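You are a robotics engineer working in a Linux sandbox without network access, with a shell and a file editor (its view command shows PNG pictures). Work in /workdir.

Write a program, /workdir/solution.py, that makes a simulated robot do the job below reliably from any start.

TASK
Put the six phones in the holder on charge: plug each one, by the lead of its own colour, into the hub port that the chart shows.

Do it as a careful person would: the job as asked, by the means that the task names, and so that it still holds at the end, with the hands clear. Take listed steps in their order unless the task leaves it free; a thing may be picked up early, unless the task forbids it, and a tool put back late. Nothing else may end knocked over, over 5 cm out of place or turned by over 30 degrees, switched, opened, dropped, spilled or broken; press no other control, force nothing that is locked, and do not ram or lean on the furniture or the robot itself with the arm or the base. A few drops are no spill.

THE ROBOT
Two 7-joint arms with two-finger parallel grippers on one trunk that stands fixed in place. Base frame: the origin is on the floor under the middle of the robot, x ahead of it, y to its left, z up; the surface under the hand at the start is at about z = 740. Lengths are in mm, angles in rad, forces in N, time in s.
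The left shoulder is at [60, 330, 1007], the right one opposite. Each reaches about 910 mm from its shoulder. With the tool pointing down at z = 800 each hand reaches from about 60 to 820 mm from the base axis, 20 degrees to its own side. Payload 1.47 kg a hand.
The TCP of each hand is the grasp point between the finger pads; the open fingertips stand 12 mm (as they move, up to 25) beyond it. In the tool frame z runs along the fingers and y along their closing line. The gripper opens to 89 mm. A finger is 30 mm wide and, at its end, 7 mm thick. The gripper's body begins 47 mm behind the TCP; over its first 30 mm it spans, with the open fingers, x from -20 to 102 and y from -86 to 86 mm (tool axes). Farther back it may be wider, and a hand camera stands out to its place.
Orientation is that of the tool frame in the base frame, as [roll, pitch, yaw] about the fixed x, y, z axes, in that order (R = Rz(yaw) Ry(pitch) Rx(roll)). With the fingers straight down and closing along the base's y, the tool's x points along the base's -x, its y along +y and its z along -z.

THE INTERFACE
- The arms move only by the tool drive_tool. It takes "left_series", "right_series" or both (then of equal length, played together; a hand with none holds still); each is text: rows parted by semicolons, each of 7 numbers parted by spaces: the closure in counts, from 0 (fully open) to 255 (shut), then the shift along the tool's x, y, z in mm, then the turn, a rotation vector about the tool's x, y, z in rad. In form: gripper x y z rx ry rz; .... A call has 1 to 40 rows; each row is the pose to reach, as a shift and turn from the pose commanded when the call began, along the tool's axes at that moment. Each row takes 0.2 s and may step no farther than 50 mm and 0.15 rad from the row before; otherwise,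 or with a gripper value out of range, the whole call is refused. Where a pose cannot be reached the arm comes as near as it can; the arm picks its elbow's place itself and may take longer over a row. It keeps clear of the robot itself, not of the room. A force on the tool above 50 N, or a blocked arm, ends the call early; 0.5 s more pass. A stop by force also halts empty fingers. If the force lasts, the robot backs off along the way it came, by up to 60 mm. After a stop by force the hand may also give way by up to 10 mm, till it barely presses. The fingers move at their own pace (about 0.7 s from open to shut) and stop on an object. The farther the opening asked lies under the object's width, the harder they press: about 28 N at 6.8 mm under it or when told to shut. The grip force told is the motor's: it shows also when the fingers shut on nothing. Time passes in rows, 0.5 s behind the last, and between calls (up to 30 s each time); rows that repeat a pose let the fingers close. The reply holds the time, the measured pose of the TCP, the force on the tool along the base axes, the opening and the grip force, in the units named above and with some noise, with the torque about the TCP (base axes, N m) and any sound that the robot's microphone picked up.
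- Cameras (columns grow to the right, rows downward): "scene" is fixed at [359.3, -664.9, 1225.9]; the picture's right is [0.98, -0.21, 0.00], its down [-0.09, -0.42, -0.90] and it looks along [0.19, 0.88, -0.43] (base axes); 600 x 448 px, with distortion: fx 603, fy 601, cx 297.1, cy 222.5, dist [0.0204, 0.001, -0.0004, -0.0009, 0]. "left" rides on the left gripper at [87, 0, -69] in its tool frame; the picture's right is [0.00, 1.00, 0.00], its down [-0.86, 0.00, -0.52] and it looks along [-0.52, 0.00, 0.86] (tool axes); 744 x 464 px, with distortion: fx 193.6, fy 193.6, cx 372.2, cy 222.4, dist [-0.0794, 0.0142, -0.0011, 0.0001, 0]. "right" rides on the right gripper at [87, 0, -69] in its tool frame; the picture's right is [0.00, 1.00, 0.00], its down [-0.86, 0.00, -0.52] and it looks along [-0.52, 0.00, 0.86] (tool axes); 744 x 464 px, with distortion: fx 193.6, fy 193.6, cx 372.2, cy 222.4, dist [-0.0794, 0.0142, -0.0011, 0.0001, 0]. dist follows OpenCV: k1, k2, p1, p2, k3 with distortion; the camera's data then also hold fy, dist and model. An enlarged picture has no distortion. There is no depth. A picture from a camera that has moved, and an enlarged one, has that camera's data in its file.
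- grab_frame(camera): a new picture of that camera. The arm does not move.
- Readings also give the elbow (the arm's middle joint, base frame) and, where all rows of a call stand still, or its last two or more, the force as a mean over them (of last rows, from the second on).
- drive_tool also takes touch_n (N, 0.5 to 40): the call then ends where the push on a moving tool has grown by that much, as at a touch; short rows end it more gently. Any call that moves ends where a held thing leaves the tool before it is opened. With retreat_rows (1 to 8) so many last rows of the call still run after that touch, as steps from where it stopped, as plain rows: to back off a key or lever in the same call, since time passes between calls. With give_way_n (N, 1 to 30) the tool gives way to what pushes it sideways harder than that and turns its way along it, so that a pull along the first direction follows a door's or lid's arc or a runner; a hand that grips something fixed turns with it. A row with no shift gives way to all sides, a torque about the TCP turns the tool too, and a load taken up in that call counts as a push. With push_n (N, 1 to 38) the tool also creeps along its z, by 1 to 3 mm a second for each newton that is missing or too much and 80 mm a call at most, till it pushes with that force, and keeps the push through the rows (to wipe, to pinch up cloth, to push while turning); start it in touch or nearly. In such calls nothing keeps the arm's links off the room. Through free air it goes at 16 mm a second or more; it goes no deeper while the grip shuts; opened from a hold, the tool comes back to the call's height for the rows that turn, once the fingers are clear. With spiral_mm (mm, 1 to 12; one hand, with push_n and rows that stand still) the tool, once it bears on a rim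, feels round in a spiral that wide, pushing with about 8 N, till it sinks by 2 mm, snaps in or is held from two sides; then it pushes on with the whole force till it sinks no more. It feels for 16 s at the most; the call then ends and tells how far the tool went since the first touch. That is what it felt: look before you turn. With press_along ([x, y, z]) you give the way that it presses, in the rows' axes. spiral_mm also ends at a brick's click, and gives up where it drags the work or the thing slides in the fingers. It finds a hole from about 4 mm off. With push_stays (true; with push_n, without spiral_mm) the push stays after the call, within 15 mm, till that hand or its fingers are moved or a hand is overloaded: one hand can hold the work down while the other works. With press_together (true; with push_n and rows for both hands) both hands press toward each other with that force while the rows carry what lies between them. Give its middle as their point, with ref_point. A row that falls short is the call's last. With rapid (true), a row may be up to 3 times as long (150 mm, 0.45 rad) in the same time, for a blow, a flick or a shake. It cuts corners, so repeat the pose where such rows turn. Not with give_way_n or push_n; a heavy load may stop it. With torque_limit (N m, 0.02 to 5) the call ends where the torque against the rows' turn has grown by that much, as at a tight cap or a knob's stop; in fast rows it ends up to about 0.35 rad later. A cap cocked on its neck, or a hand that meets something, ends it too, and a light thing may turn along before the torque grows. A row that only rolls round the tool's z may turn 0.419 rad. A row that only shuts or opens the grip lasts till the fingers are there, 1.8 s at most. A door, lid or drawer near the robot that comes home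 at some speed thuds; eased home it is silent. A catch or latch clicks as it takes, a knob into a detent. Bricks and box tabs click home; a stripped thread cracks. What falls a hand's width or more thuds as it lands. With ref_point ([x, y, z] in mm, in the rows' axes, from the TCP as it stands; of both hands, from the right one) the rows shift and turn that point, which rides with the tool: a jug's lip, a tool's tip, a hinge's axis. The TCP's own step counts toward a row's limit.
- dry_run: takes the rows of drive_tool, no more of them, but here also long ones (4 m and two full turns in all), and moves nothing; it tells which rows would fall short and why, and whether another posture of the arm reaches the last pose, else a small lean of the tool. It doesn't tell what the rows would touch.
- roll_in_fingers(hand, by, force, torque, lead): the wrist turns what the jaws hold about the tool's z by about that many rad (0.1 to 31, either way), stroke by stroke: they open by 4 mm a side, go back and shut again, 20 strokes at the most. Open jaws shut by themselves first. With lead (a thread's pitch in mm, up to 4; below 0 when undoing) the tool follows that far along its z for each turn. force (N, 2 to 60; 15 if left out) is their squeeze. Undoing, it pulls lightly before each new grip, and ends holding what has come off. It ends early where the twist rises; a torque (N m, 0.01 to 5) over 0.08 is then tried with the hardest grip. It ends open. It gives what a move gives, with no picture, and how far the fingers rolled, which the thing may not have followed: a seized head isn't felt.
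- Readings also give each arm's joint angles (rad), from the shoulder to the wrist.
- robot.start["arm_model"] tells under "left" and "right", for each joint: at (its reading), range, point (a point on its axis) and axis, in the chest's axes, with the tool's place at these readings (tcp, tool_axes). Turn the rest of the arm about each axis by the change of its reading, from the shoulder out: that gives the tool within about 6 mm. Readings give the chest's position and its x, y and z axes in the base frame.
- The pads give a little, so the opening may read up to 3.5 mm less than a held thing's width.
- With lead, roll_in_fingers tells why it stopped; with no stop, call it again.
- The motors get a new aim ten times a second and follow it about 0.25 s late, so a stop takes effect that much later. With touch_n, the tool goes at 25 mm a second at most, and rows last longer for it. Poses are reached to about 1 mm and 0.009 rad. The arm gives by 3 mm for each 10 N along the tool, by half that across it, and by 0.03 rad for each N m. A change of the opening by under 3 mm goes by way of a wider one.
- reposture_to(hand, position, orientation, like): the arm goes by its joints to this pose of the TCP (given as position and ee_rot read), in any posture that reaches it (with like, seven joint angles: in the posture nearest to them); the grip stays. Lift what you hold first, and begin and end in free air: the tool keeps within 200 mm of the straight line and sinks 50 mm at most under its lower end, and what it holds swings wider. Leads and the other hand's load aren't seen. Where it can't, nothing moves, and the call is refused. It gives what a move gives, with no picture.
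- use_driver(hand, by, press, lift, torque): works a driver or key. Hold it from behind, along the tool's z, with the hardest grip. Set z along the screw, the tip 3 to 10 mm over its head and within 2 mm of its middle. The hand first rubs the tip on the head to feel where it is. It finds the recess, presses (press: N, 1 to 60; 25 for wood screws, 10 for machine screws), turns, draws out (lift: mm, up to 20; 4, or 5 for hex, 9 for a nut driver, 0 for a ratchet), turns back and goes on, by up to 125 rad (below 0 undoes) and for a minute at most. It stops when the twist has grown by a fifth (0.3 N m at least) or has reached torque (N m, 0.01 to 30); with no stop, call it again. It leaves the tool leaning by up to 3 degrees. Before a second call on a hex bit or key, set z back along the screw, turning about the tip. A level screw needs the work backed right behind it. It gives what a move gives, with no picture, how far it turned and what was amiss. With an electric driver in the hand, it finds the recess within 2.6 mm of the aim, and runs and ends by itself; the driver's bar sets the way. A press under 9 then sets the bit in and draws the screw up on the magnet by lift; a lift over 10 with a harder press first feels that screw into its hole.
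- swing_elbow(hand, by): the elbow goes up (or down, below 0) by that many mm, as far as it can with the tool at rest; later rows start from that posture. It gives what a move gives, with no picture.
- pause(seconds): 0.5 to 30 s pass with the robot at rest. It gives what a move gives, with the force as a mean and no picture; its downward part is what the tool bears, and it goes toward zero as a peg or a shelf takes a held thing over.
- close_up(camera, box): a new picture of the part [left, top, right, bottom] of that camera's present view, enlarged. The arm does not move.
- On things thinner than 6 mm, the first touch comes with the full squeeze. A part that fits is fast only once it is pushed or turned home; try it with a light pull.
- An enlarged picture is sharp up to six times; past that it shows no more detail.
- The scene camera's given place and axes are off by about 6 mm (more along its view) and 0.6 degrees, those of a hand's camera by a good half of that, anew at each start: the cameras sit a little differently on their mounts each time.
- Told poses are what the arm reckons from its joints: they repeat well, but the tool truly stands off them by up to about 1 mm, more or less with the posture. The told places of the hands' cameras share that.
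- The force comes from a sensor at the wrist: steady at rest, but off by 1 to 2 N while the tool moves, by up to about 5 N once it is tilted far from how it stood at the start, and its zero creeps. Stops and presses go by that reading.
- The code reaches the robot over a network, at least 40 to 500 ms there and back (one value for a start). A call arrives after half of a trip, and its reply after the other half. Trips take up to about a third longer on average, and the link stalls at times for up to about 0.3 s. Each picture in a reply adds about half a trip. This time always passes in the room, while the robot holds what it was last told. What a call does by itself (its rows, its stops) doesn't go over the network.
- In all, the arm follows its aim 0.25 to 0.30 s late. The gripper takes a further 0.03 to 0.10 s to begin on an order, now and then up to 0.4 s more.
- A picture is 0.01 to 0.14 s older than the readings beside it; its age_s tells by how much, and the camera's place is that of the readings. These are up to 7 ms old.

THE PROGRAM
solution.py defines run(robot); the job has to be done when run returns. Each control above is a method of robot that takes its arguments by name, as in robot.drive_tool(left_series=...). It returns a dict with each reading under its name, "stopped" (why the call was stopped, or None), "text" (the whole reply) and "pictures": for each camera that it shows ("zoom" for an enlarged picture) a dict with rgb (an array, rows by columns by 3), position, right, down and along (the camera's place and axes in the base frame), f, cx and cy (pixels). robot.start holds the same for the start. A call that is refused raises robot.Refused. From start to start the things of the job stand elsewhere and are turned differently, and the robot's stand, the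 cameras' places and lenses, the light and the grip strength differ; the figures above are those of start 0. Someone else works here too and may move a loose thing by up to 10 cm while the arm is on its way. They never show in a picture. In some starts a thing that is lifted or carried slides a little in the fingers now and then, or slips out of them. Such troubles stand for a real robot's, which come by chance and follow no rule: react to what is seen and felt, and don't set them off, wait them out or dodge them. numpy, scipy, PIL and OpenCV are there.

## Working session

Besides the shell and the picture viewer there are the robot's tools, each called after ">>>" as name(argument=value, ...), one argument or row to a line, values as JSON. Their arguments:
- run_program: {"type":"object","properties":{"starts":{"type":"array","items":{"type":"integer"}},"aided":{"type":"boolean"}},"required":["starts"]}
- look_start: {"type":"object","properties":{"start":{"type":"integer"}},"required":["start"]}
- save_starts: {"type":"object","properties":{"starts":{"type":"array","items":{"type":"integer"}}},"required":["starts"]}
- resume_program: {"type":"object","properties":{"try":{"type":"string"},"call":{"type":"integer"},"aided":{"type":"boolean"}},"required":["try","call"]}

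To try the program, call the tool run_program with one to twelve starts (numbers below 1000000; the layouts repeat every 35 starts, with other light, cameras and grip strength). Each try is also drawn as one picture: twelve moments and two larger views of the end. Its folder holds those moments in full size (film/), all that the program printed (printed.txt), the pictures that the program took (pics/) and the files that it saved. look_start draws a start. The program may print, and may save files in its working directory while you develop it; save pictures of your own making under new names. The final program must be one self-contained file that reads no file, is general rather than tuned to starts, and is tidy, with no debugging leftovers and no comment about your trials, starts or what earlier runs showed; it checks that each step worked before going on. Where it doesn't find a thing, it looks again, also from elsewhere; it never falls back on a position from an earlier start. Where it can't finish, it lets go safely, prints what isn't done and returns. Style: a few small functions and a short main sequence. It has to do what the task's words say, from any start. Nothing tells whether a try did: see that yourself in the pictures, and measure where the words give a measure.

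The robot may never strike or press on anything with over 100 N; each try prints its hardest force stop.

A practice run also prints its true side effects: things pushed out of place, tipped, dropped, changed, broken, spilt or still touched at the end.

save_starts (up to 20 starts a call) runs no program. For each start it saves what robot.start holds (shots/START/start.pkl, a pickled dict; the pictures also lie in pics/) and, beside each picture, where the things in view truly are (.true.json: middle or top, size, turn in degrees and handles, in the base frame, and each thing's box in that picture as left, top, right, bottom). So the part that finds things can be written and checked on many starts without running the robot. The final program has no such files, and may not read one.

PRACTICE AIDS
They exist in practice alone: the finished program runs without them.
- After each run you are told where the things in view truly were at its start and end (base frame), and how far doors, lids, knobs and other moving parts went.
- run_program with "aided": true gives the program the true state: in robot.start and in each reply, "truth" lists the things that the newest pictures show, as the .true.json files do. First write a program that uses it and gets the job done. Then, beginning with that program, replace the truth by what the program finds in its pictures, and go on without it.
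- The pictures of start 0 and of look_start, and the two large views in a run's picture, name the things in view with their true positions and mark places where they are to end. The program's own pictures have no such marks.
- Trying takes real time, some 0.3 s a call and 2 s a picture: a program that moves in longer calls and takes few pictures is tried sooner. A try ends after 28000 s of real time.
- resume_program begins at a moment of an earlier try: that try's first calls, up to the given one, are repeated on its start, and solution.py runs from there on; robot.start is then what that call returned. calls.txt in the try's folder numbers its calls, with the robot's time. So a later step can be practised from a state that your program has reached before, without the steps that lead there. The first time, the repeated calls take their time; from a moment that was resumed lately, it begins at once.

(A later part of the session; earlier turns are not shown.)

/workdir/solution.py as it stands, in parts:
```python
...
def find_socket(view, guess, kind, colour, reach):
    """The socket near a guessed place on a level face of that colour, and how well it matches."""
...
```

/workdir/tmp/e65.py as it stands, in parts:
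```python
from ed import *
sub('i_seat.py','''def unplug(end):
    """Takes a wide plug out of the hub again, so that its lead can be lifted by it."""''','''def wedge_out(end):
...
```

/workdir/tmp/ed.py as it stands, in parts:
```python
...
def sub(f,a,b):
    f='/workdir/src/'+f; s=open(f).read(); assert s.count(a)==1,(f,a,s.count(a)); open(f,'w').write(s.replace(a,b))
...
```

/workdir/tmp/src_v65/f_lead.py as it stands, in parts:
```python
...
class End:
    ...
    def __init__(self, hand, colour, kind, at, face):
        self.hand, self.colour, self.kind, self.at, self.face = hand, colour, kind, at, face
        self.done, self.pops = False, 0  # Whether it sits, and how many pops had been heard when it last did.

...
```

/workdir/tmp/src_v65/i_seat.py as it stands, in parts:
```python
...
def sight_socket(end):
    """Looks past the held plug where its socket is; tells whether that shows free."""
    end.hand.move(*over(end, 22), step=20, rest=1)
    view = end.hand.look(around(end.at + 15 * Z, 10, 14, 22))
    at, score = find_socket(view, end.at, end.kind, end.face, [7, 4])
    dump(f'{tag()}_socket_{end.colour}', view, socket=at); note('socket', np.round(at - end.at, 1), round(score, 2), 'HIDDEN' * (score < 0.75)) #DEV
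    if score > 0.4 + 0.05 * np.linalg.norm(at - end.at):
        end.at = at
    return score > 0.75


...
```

View /workdir/runs/040_start133/film.png

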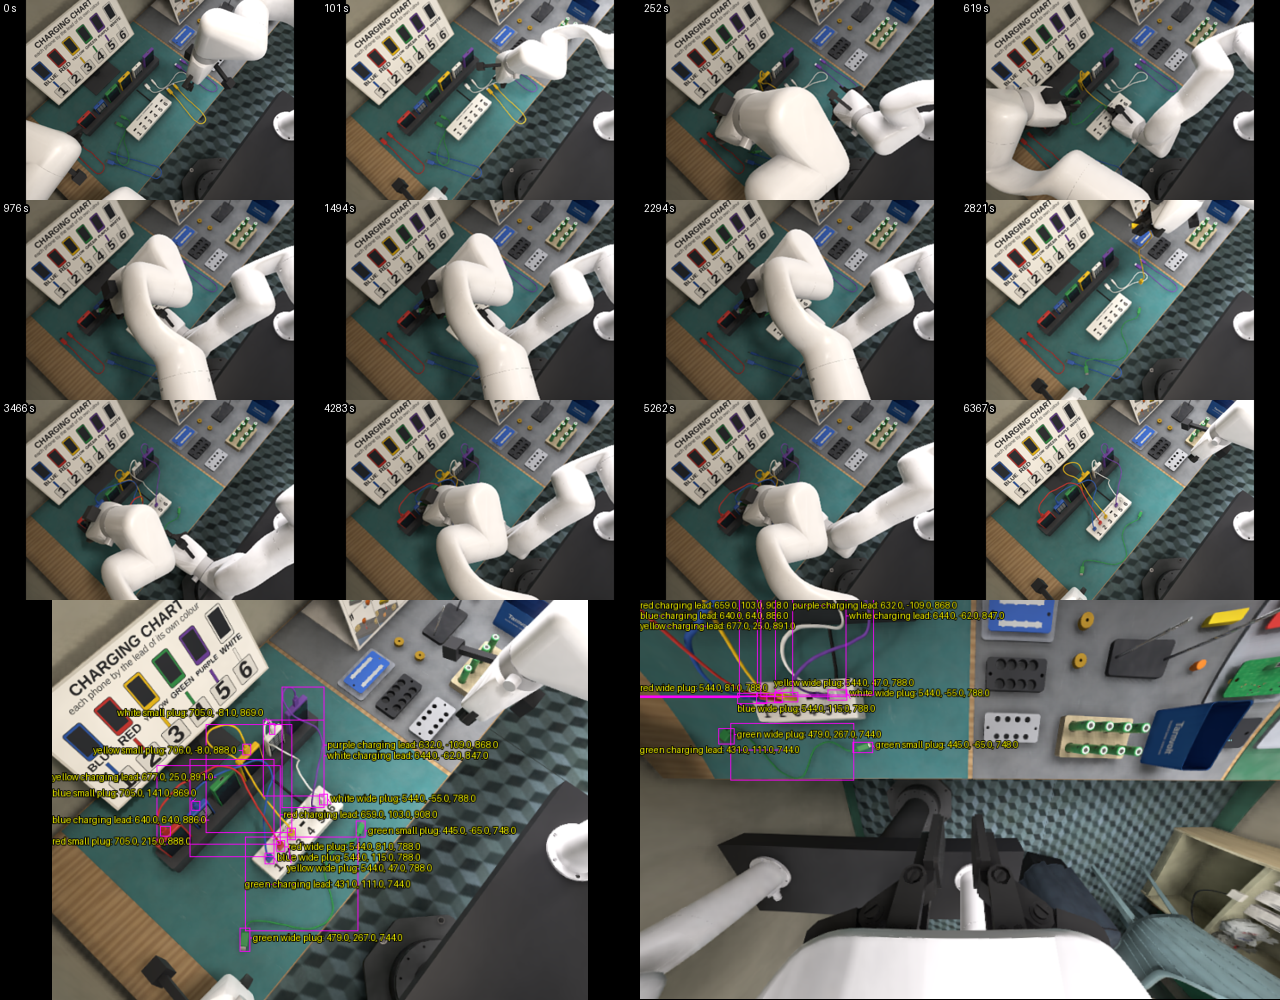

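View /workdir/runs/040_start126/film.png

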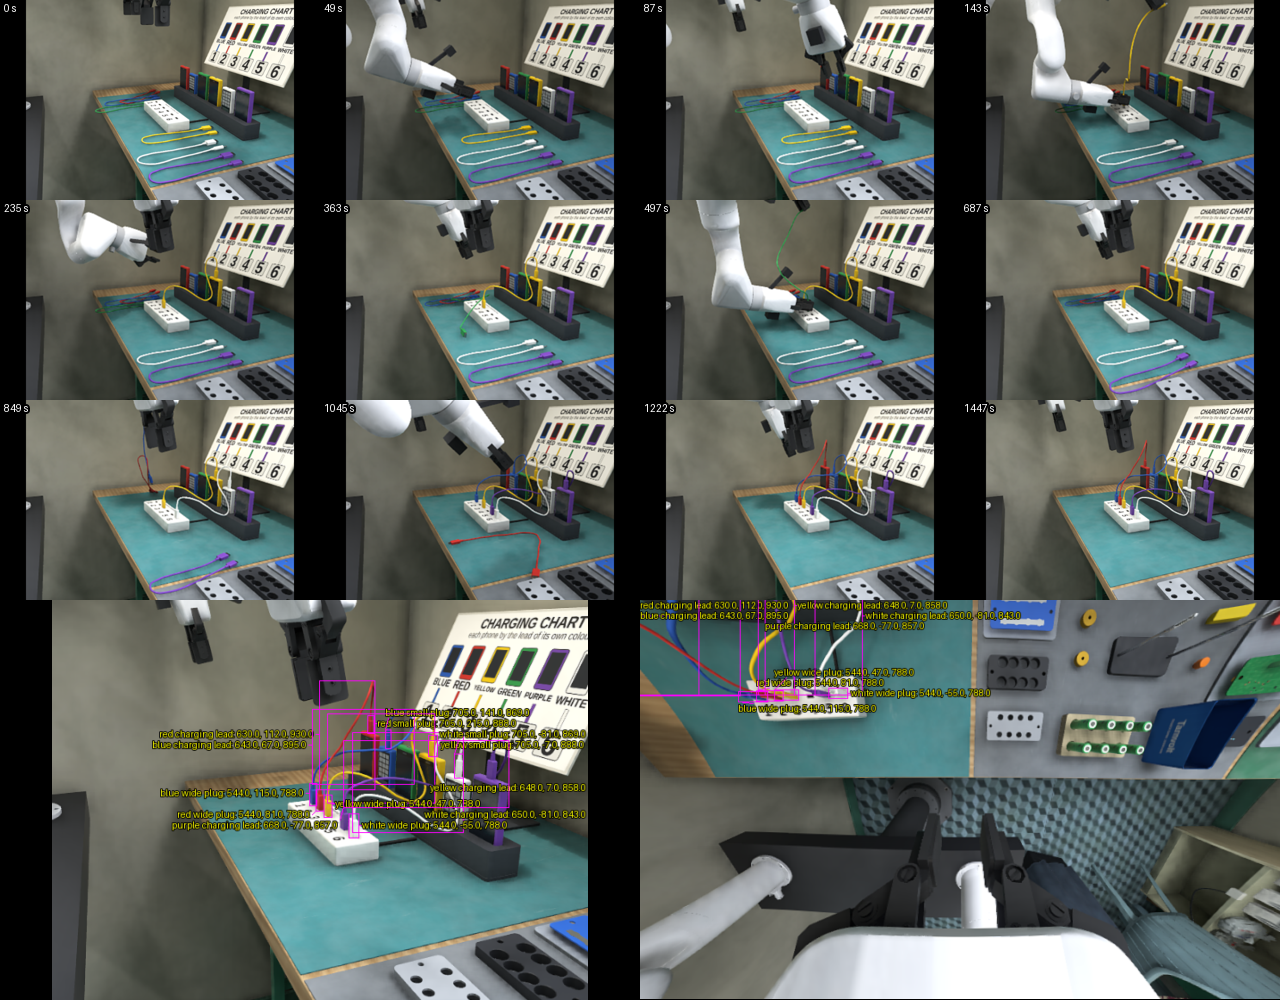

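View /workdir/runs/040_start132/film.png

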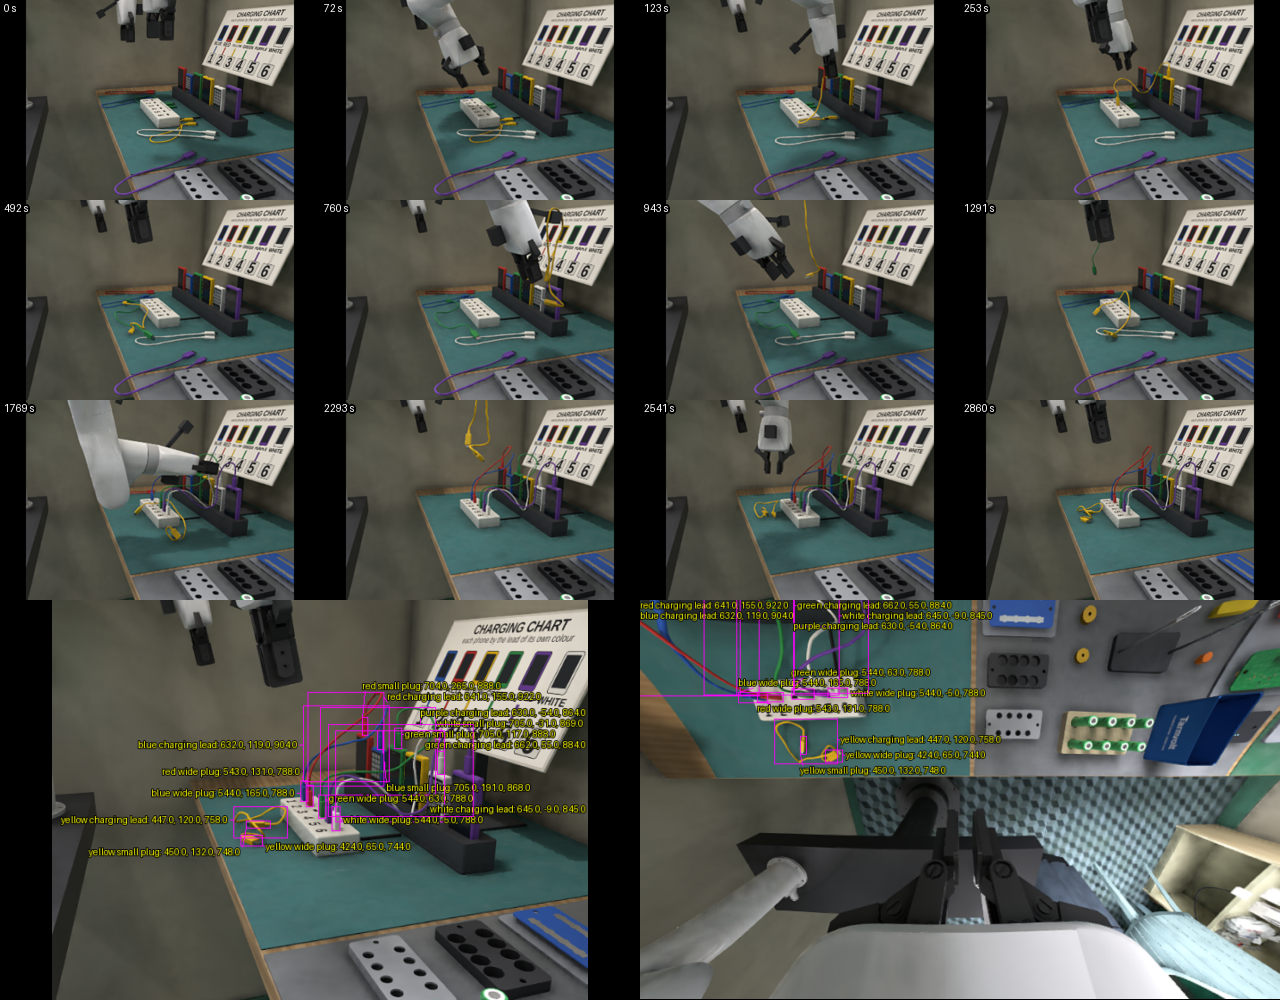

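```bash
cd /workdir && ls runs/040_start133/pics | grep png | head -40 | tr '\n' ' '; python3 - <<'E'
import cv2,numpy as np,glob,os
def mont(s,fs,nc,out,w=266):
    ims=[]
    for f in fs:
        im=cv2.resize(cv2.imread(f),(w,int(w*464/744)),interpolation=cv2.INTER_AREA); cv2.putText(im,os.path.basename(f)[:-4],(2,12),0,0.45,(0,255,255),1); ims.append(im)
    while len(ims)%nc: ims.append(ims[0]*0)
    cv2.imwrite(out,np.vstack([np.hstack(ims[i:i+nc]) for i in range(0,len(ims),nc)]))
fs=sorted(glob.glob('runs/040_start133/pics/*zoom*.png')); print(len(fs)); mont(133,fs[:48],6,'tmp/a.png')
E
grep close_up runs/040_start133/calls.txt | head -48 | awk '{printf "%s ", $2}'
```

```text
000_left.png 000_right.png 000_scene.png 006_zoom.png 009_zoom.png 018_zoom.png 024_zoom.png 028_zoom.png 040_zoom.png 042_zoom.png 051_zoom.png 058_zoom.png 060_zoom.png 064_zoom.png 070_zoom.png 078_zoom.png 095_zoom.png 097_zoom.png 099_zoom.png 1003_zoom.png 1005_zoom.png 1007_zoom.png 1009_zoom.png 101_zoom.png 1027_zoom.png 1029_zoom.png 1031_zoom.png 1039_zoom.png 1041_zoom.png 1043_zoom.png 1045_zoom.png 1047_zoom.png 104_zoom.png 1054_zoom.png 1056_zoom.png 1064_zoom.png 1073_zoom.png 1075_zoom.png 1083_zoom.png 1094_zoom.png 543
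9.8 12.9 26.1 35.3 40.2 55.3 58.2 71.2 80.4 83.4 88.2 96.7 109.0 135.1 137.4 139.8 141.9 144.2 152.9 155.3 187.1 189.1 218.8 229.5 254.6 256.9 259.1 276.2 278.5 280.9 283.1 288.2 299.1 301.5 313.1 342.7 345.1 356.9 388.1 390.5 402.0 430.7 433.1 445.0 495.9 498.3 500.5 516.1 
```

View /workdir/tmp/a.png

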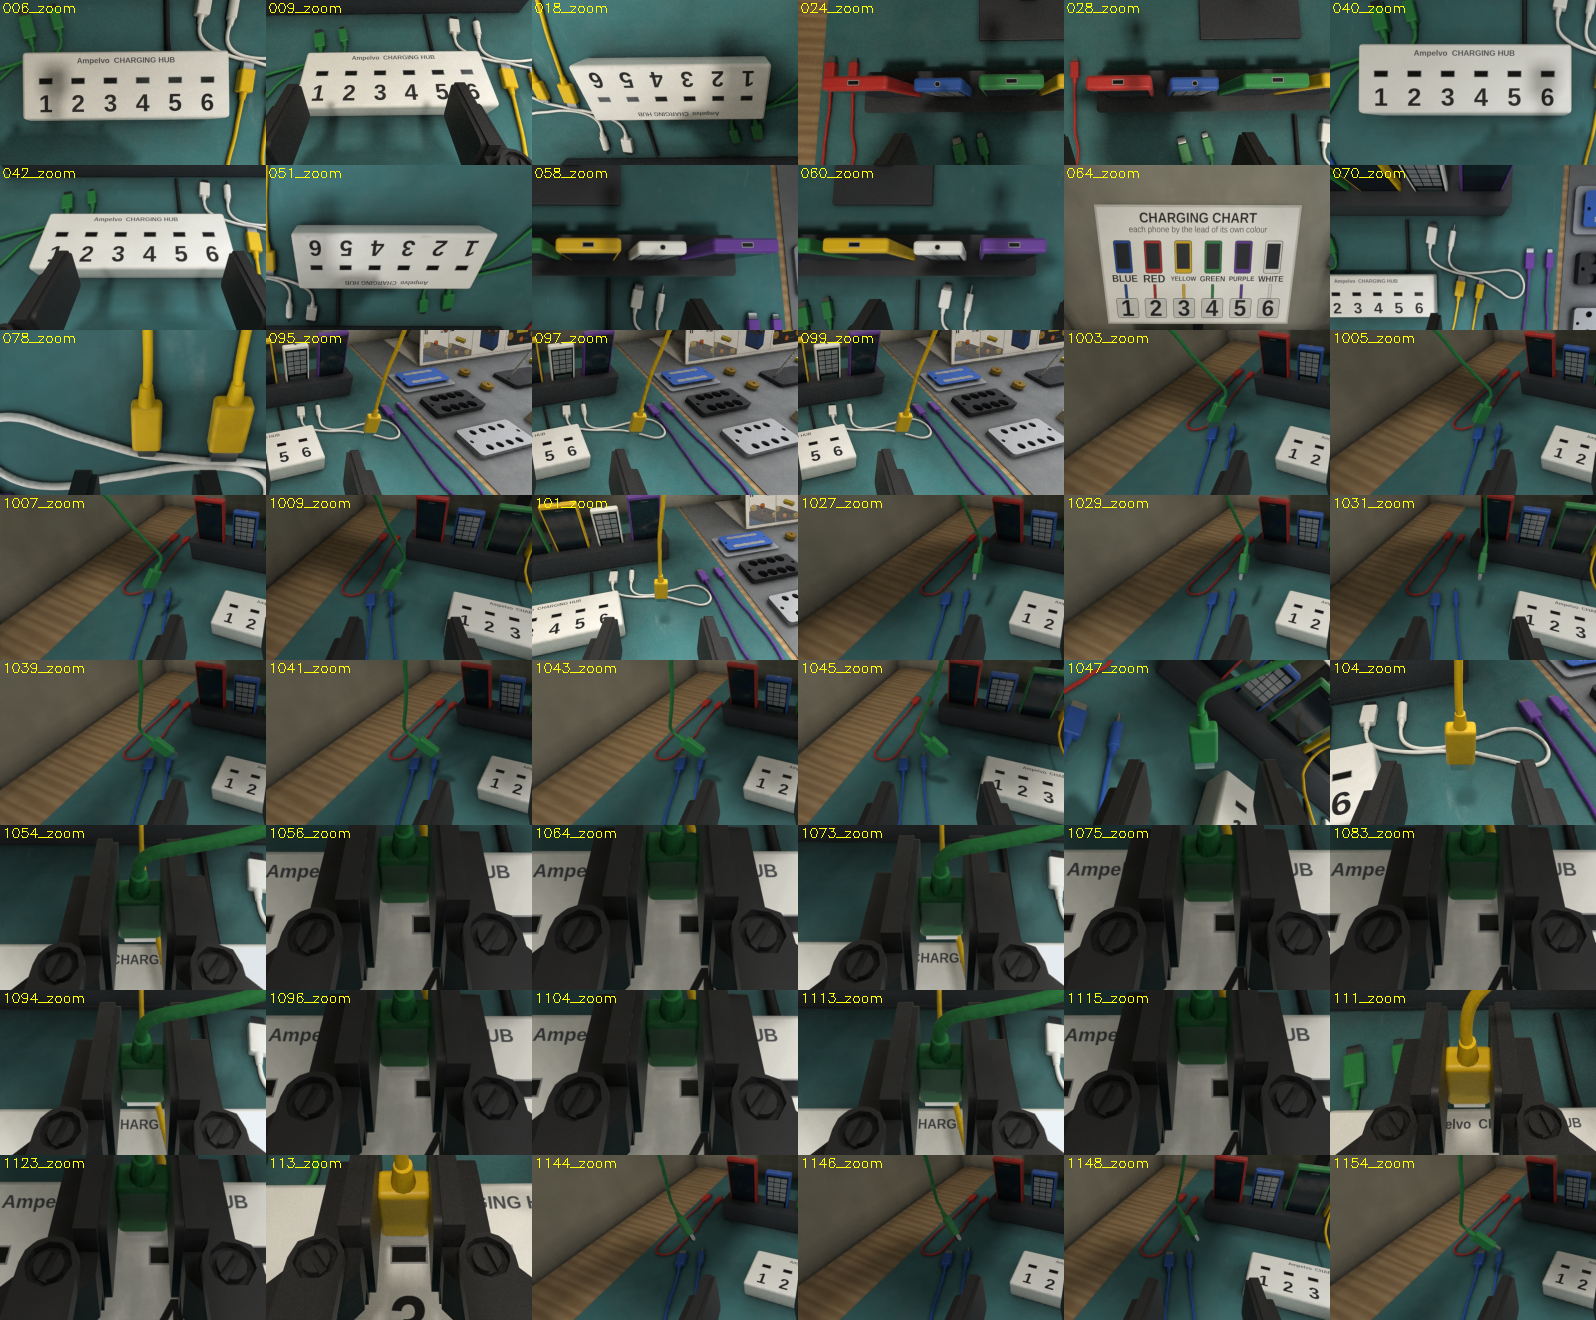

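```bash
cd /workdir && cat > tmp/mt.py <<'E'
import cv2,numpy as np,glob,os,sys
def mont(s,a,b,nc,out,w=266):
    fs=sorted(glob.glob(f'runs/040_start{s}/pics/*zoom*.png'),key=lambda f:int(os.path.basename(f).split('_')[0]))
    T={int(l.split()[0]):l.split()[1] for l in open(f'runs/040_start{s}/calls.txt')}
    ims=[]
    for f in fs:
        n=int(os.path.basename(f).split('_')[0]); t=float(T.get(n,0))
        if a<=t<=b:
            im=cv2.resize(cv2.imread(f),(w,int(w*464/744)),interpolation=cv2.INTER_AREA); cv2.putText(im,f'{n} {t:.0f}s',(2,12),0,0.45,(0,255,255),1); ims.append(im)
    ims=ims[:48]
    while len(ims)%nc: ims.append(ims[0]*0)
    cv2.imwrite(out,np.vstack([np.hstack(ims[i:i+nc]) for i in range(0,len(ims),nc)]))
mont(133,280,480,6,'tmp/a.png'); mont(126,400,640,6,'tmp/b.png'); mont(132,255,500,6,'tmp/c.png')
E
python3 tmp/mt.py
```

```text
(no output)
```

View /workdir/tmp/a.png

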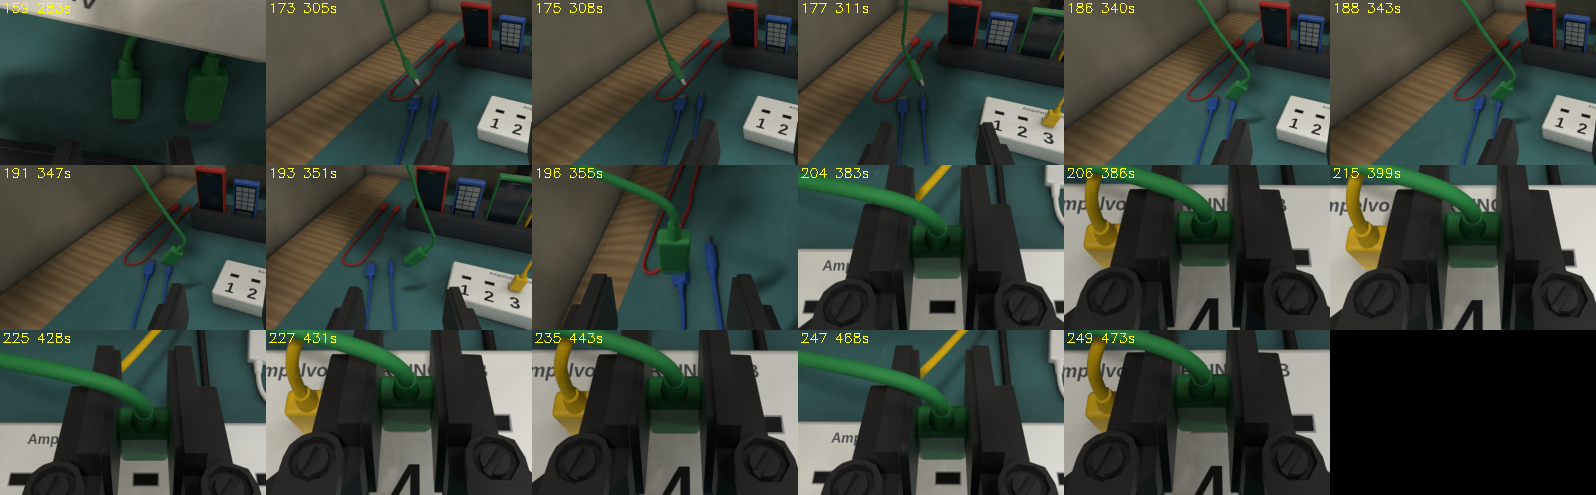

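View /workdir/tmp/b.png

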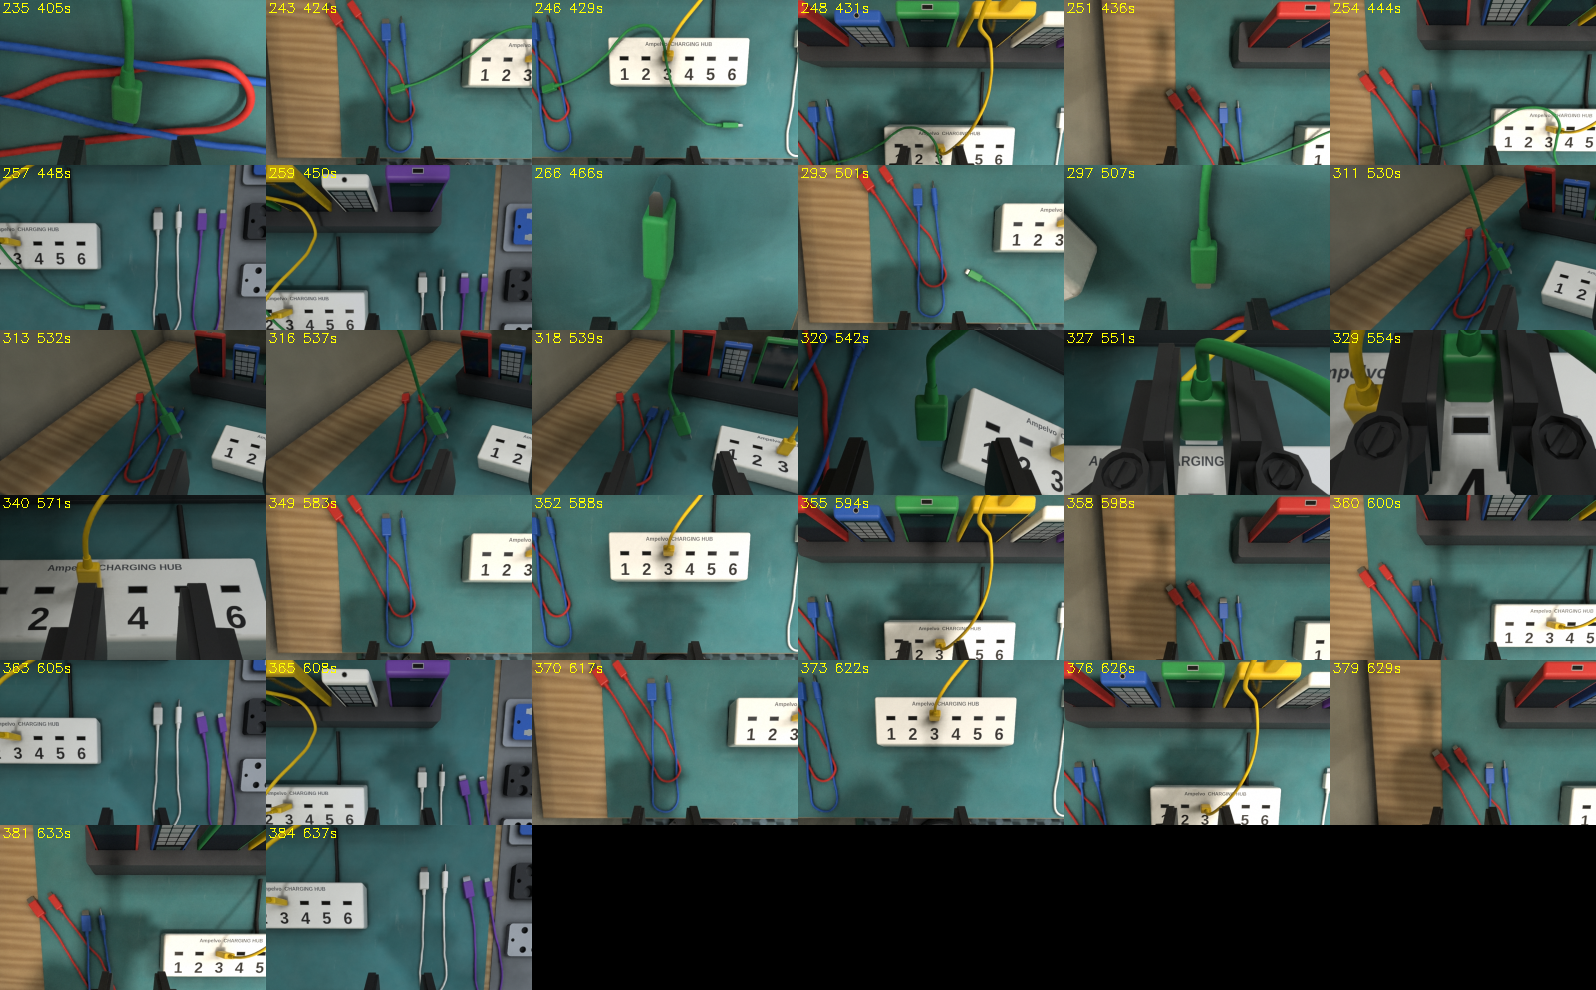

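View /workdir/tmp/c.png

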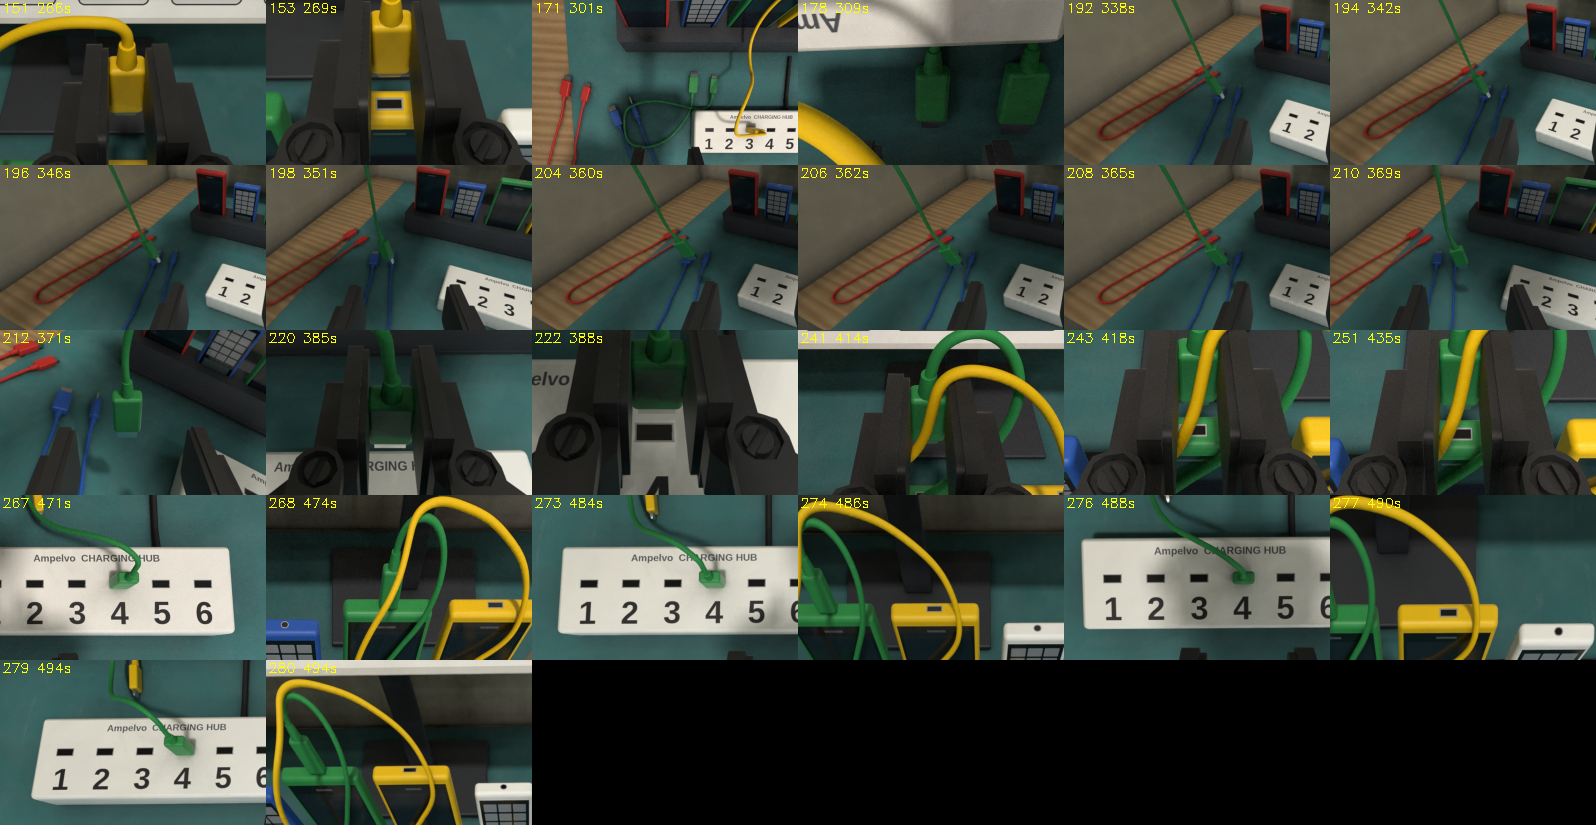

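```bash
cd /workdir && export PYTHONPATH=$PYTHONPATH:/workdir:/workdir/tmp && cat > tmp/e66.py <<'E'
from ed import *
sub('f_lead.py','''        self.done, self.pops = False, 0  #''','''        self.surveyed = at  # Close looks at the socket start from here, so that poor ones cannot add up.
        self.done, self.pops = False, 0  #''')
sub('i_seat.py','find_socket(view, end.at, end.kind, end.face, [7, 4])','find_socket(view, end.surveyed, end.kind, end.face, [7, 4])')
sub('i_seat.py','if score > 0.4 + 0.05 * np.linalg.norm(at - end.at):','if score > 0.4 + 0.05 * np.linalg.norm(at - end.surveyed):')
E
python3 tmp/e66.py && ./mkfinal.sh tmp/final_v66.py && diff tmp/final_v65.py tmp/final_v66.py; cp tmp/final_v66.py solution.py; cat >> solution.py <<'E'


import time
_run = run


class _Timed:
    def __init__(self, robot):
        self.robot, self.start, self.Refused, self.end = robot, robot.start, robot.Refused, time.time() + 2520

    def __getattr__(self, name):
        if time.time() > self.end:
            raise TimeoutError("cut off by the practice time limit")
        return getattr(self.robot, name)


def run(robot):
    _run(_Timed(robot))
E
python3 -m py_compile solution.py
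```

```text
806a807
>         self.surveyed = at  # Close looks at the socket start from here, so that poor ones cannot add up.
1298,1299c1299,1300
<     at, score = find_socket(view, end.at, end.kind, end.face, [7, 4])
<     if score > 0.4 + 0.05 * np.linalg.norm(at - end.at):
---
>     at, score = find_socket(view, end.surveyed, end.kind, end.face, [7, 4])
>     if score > 0.4 + 0.05 * np.linalg.norm(at - end.surveyed):
```

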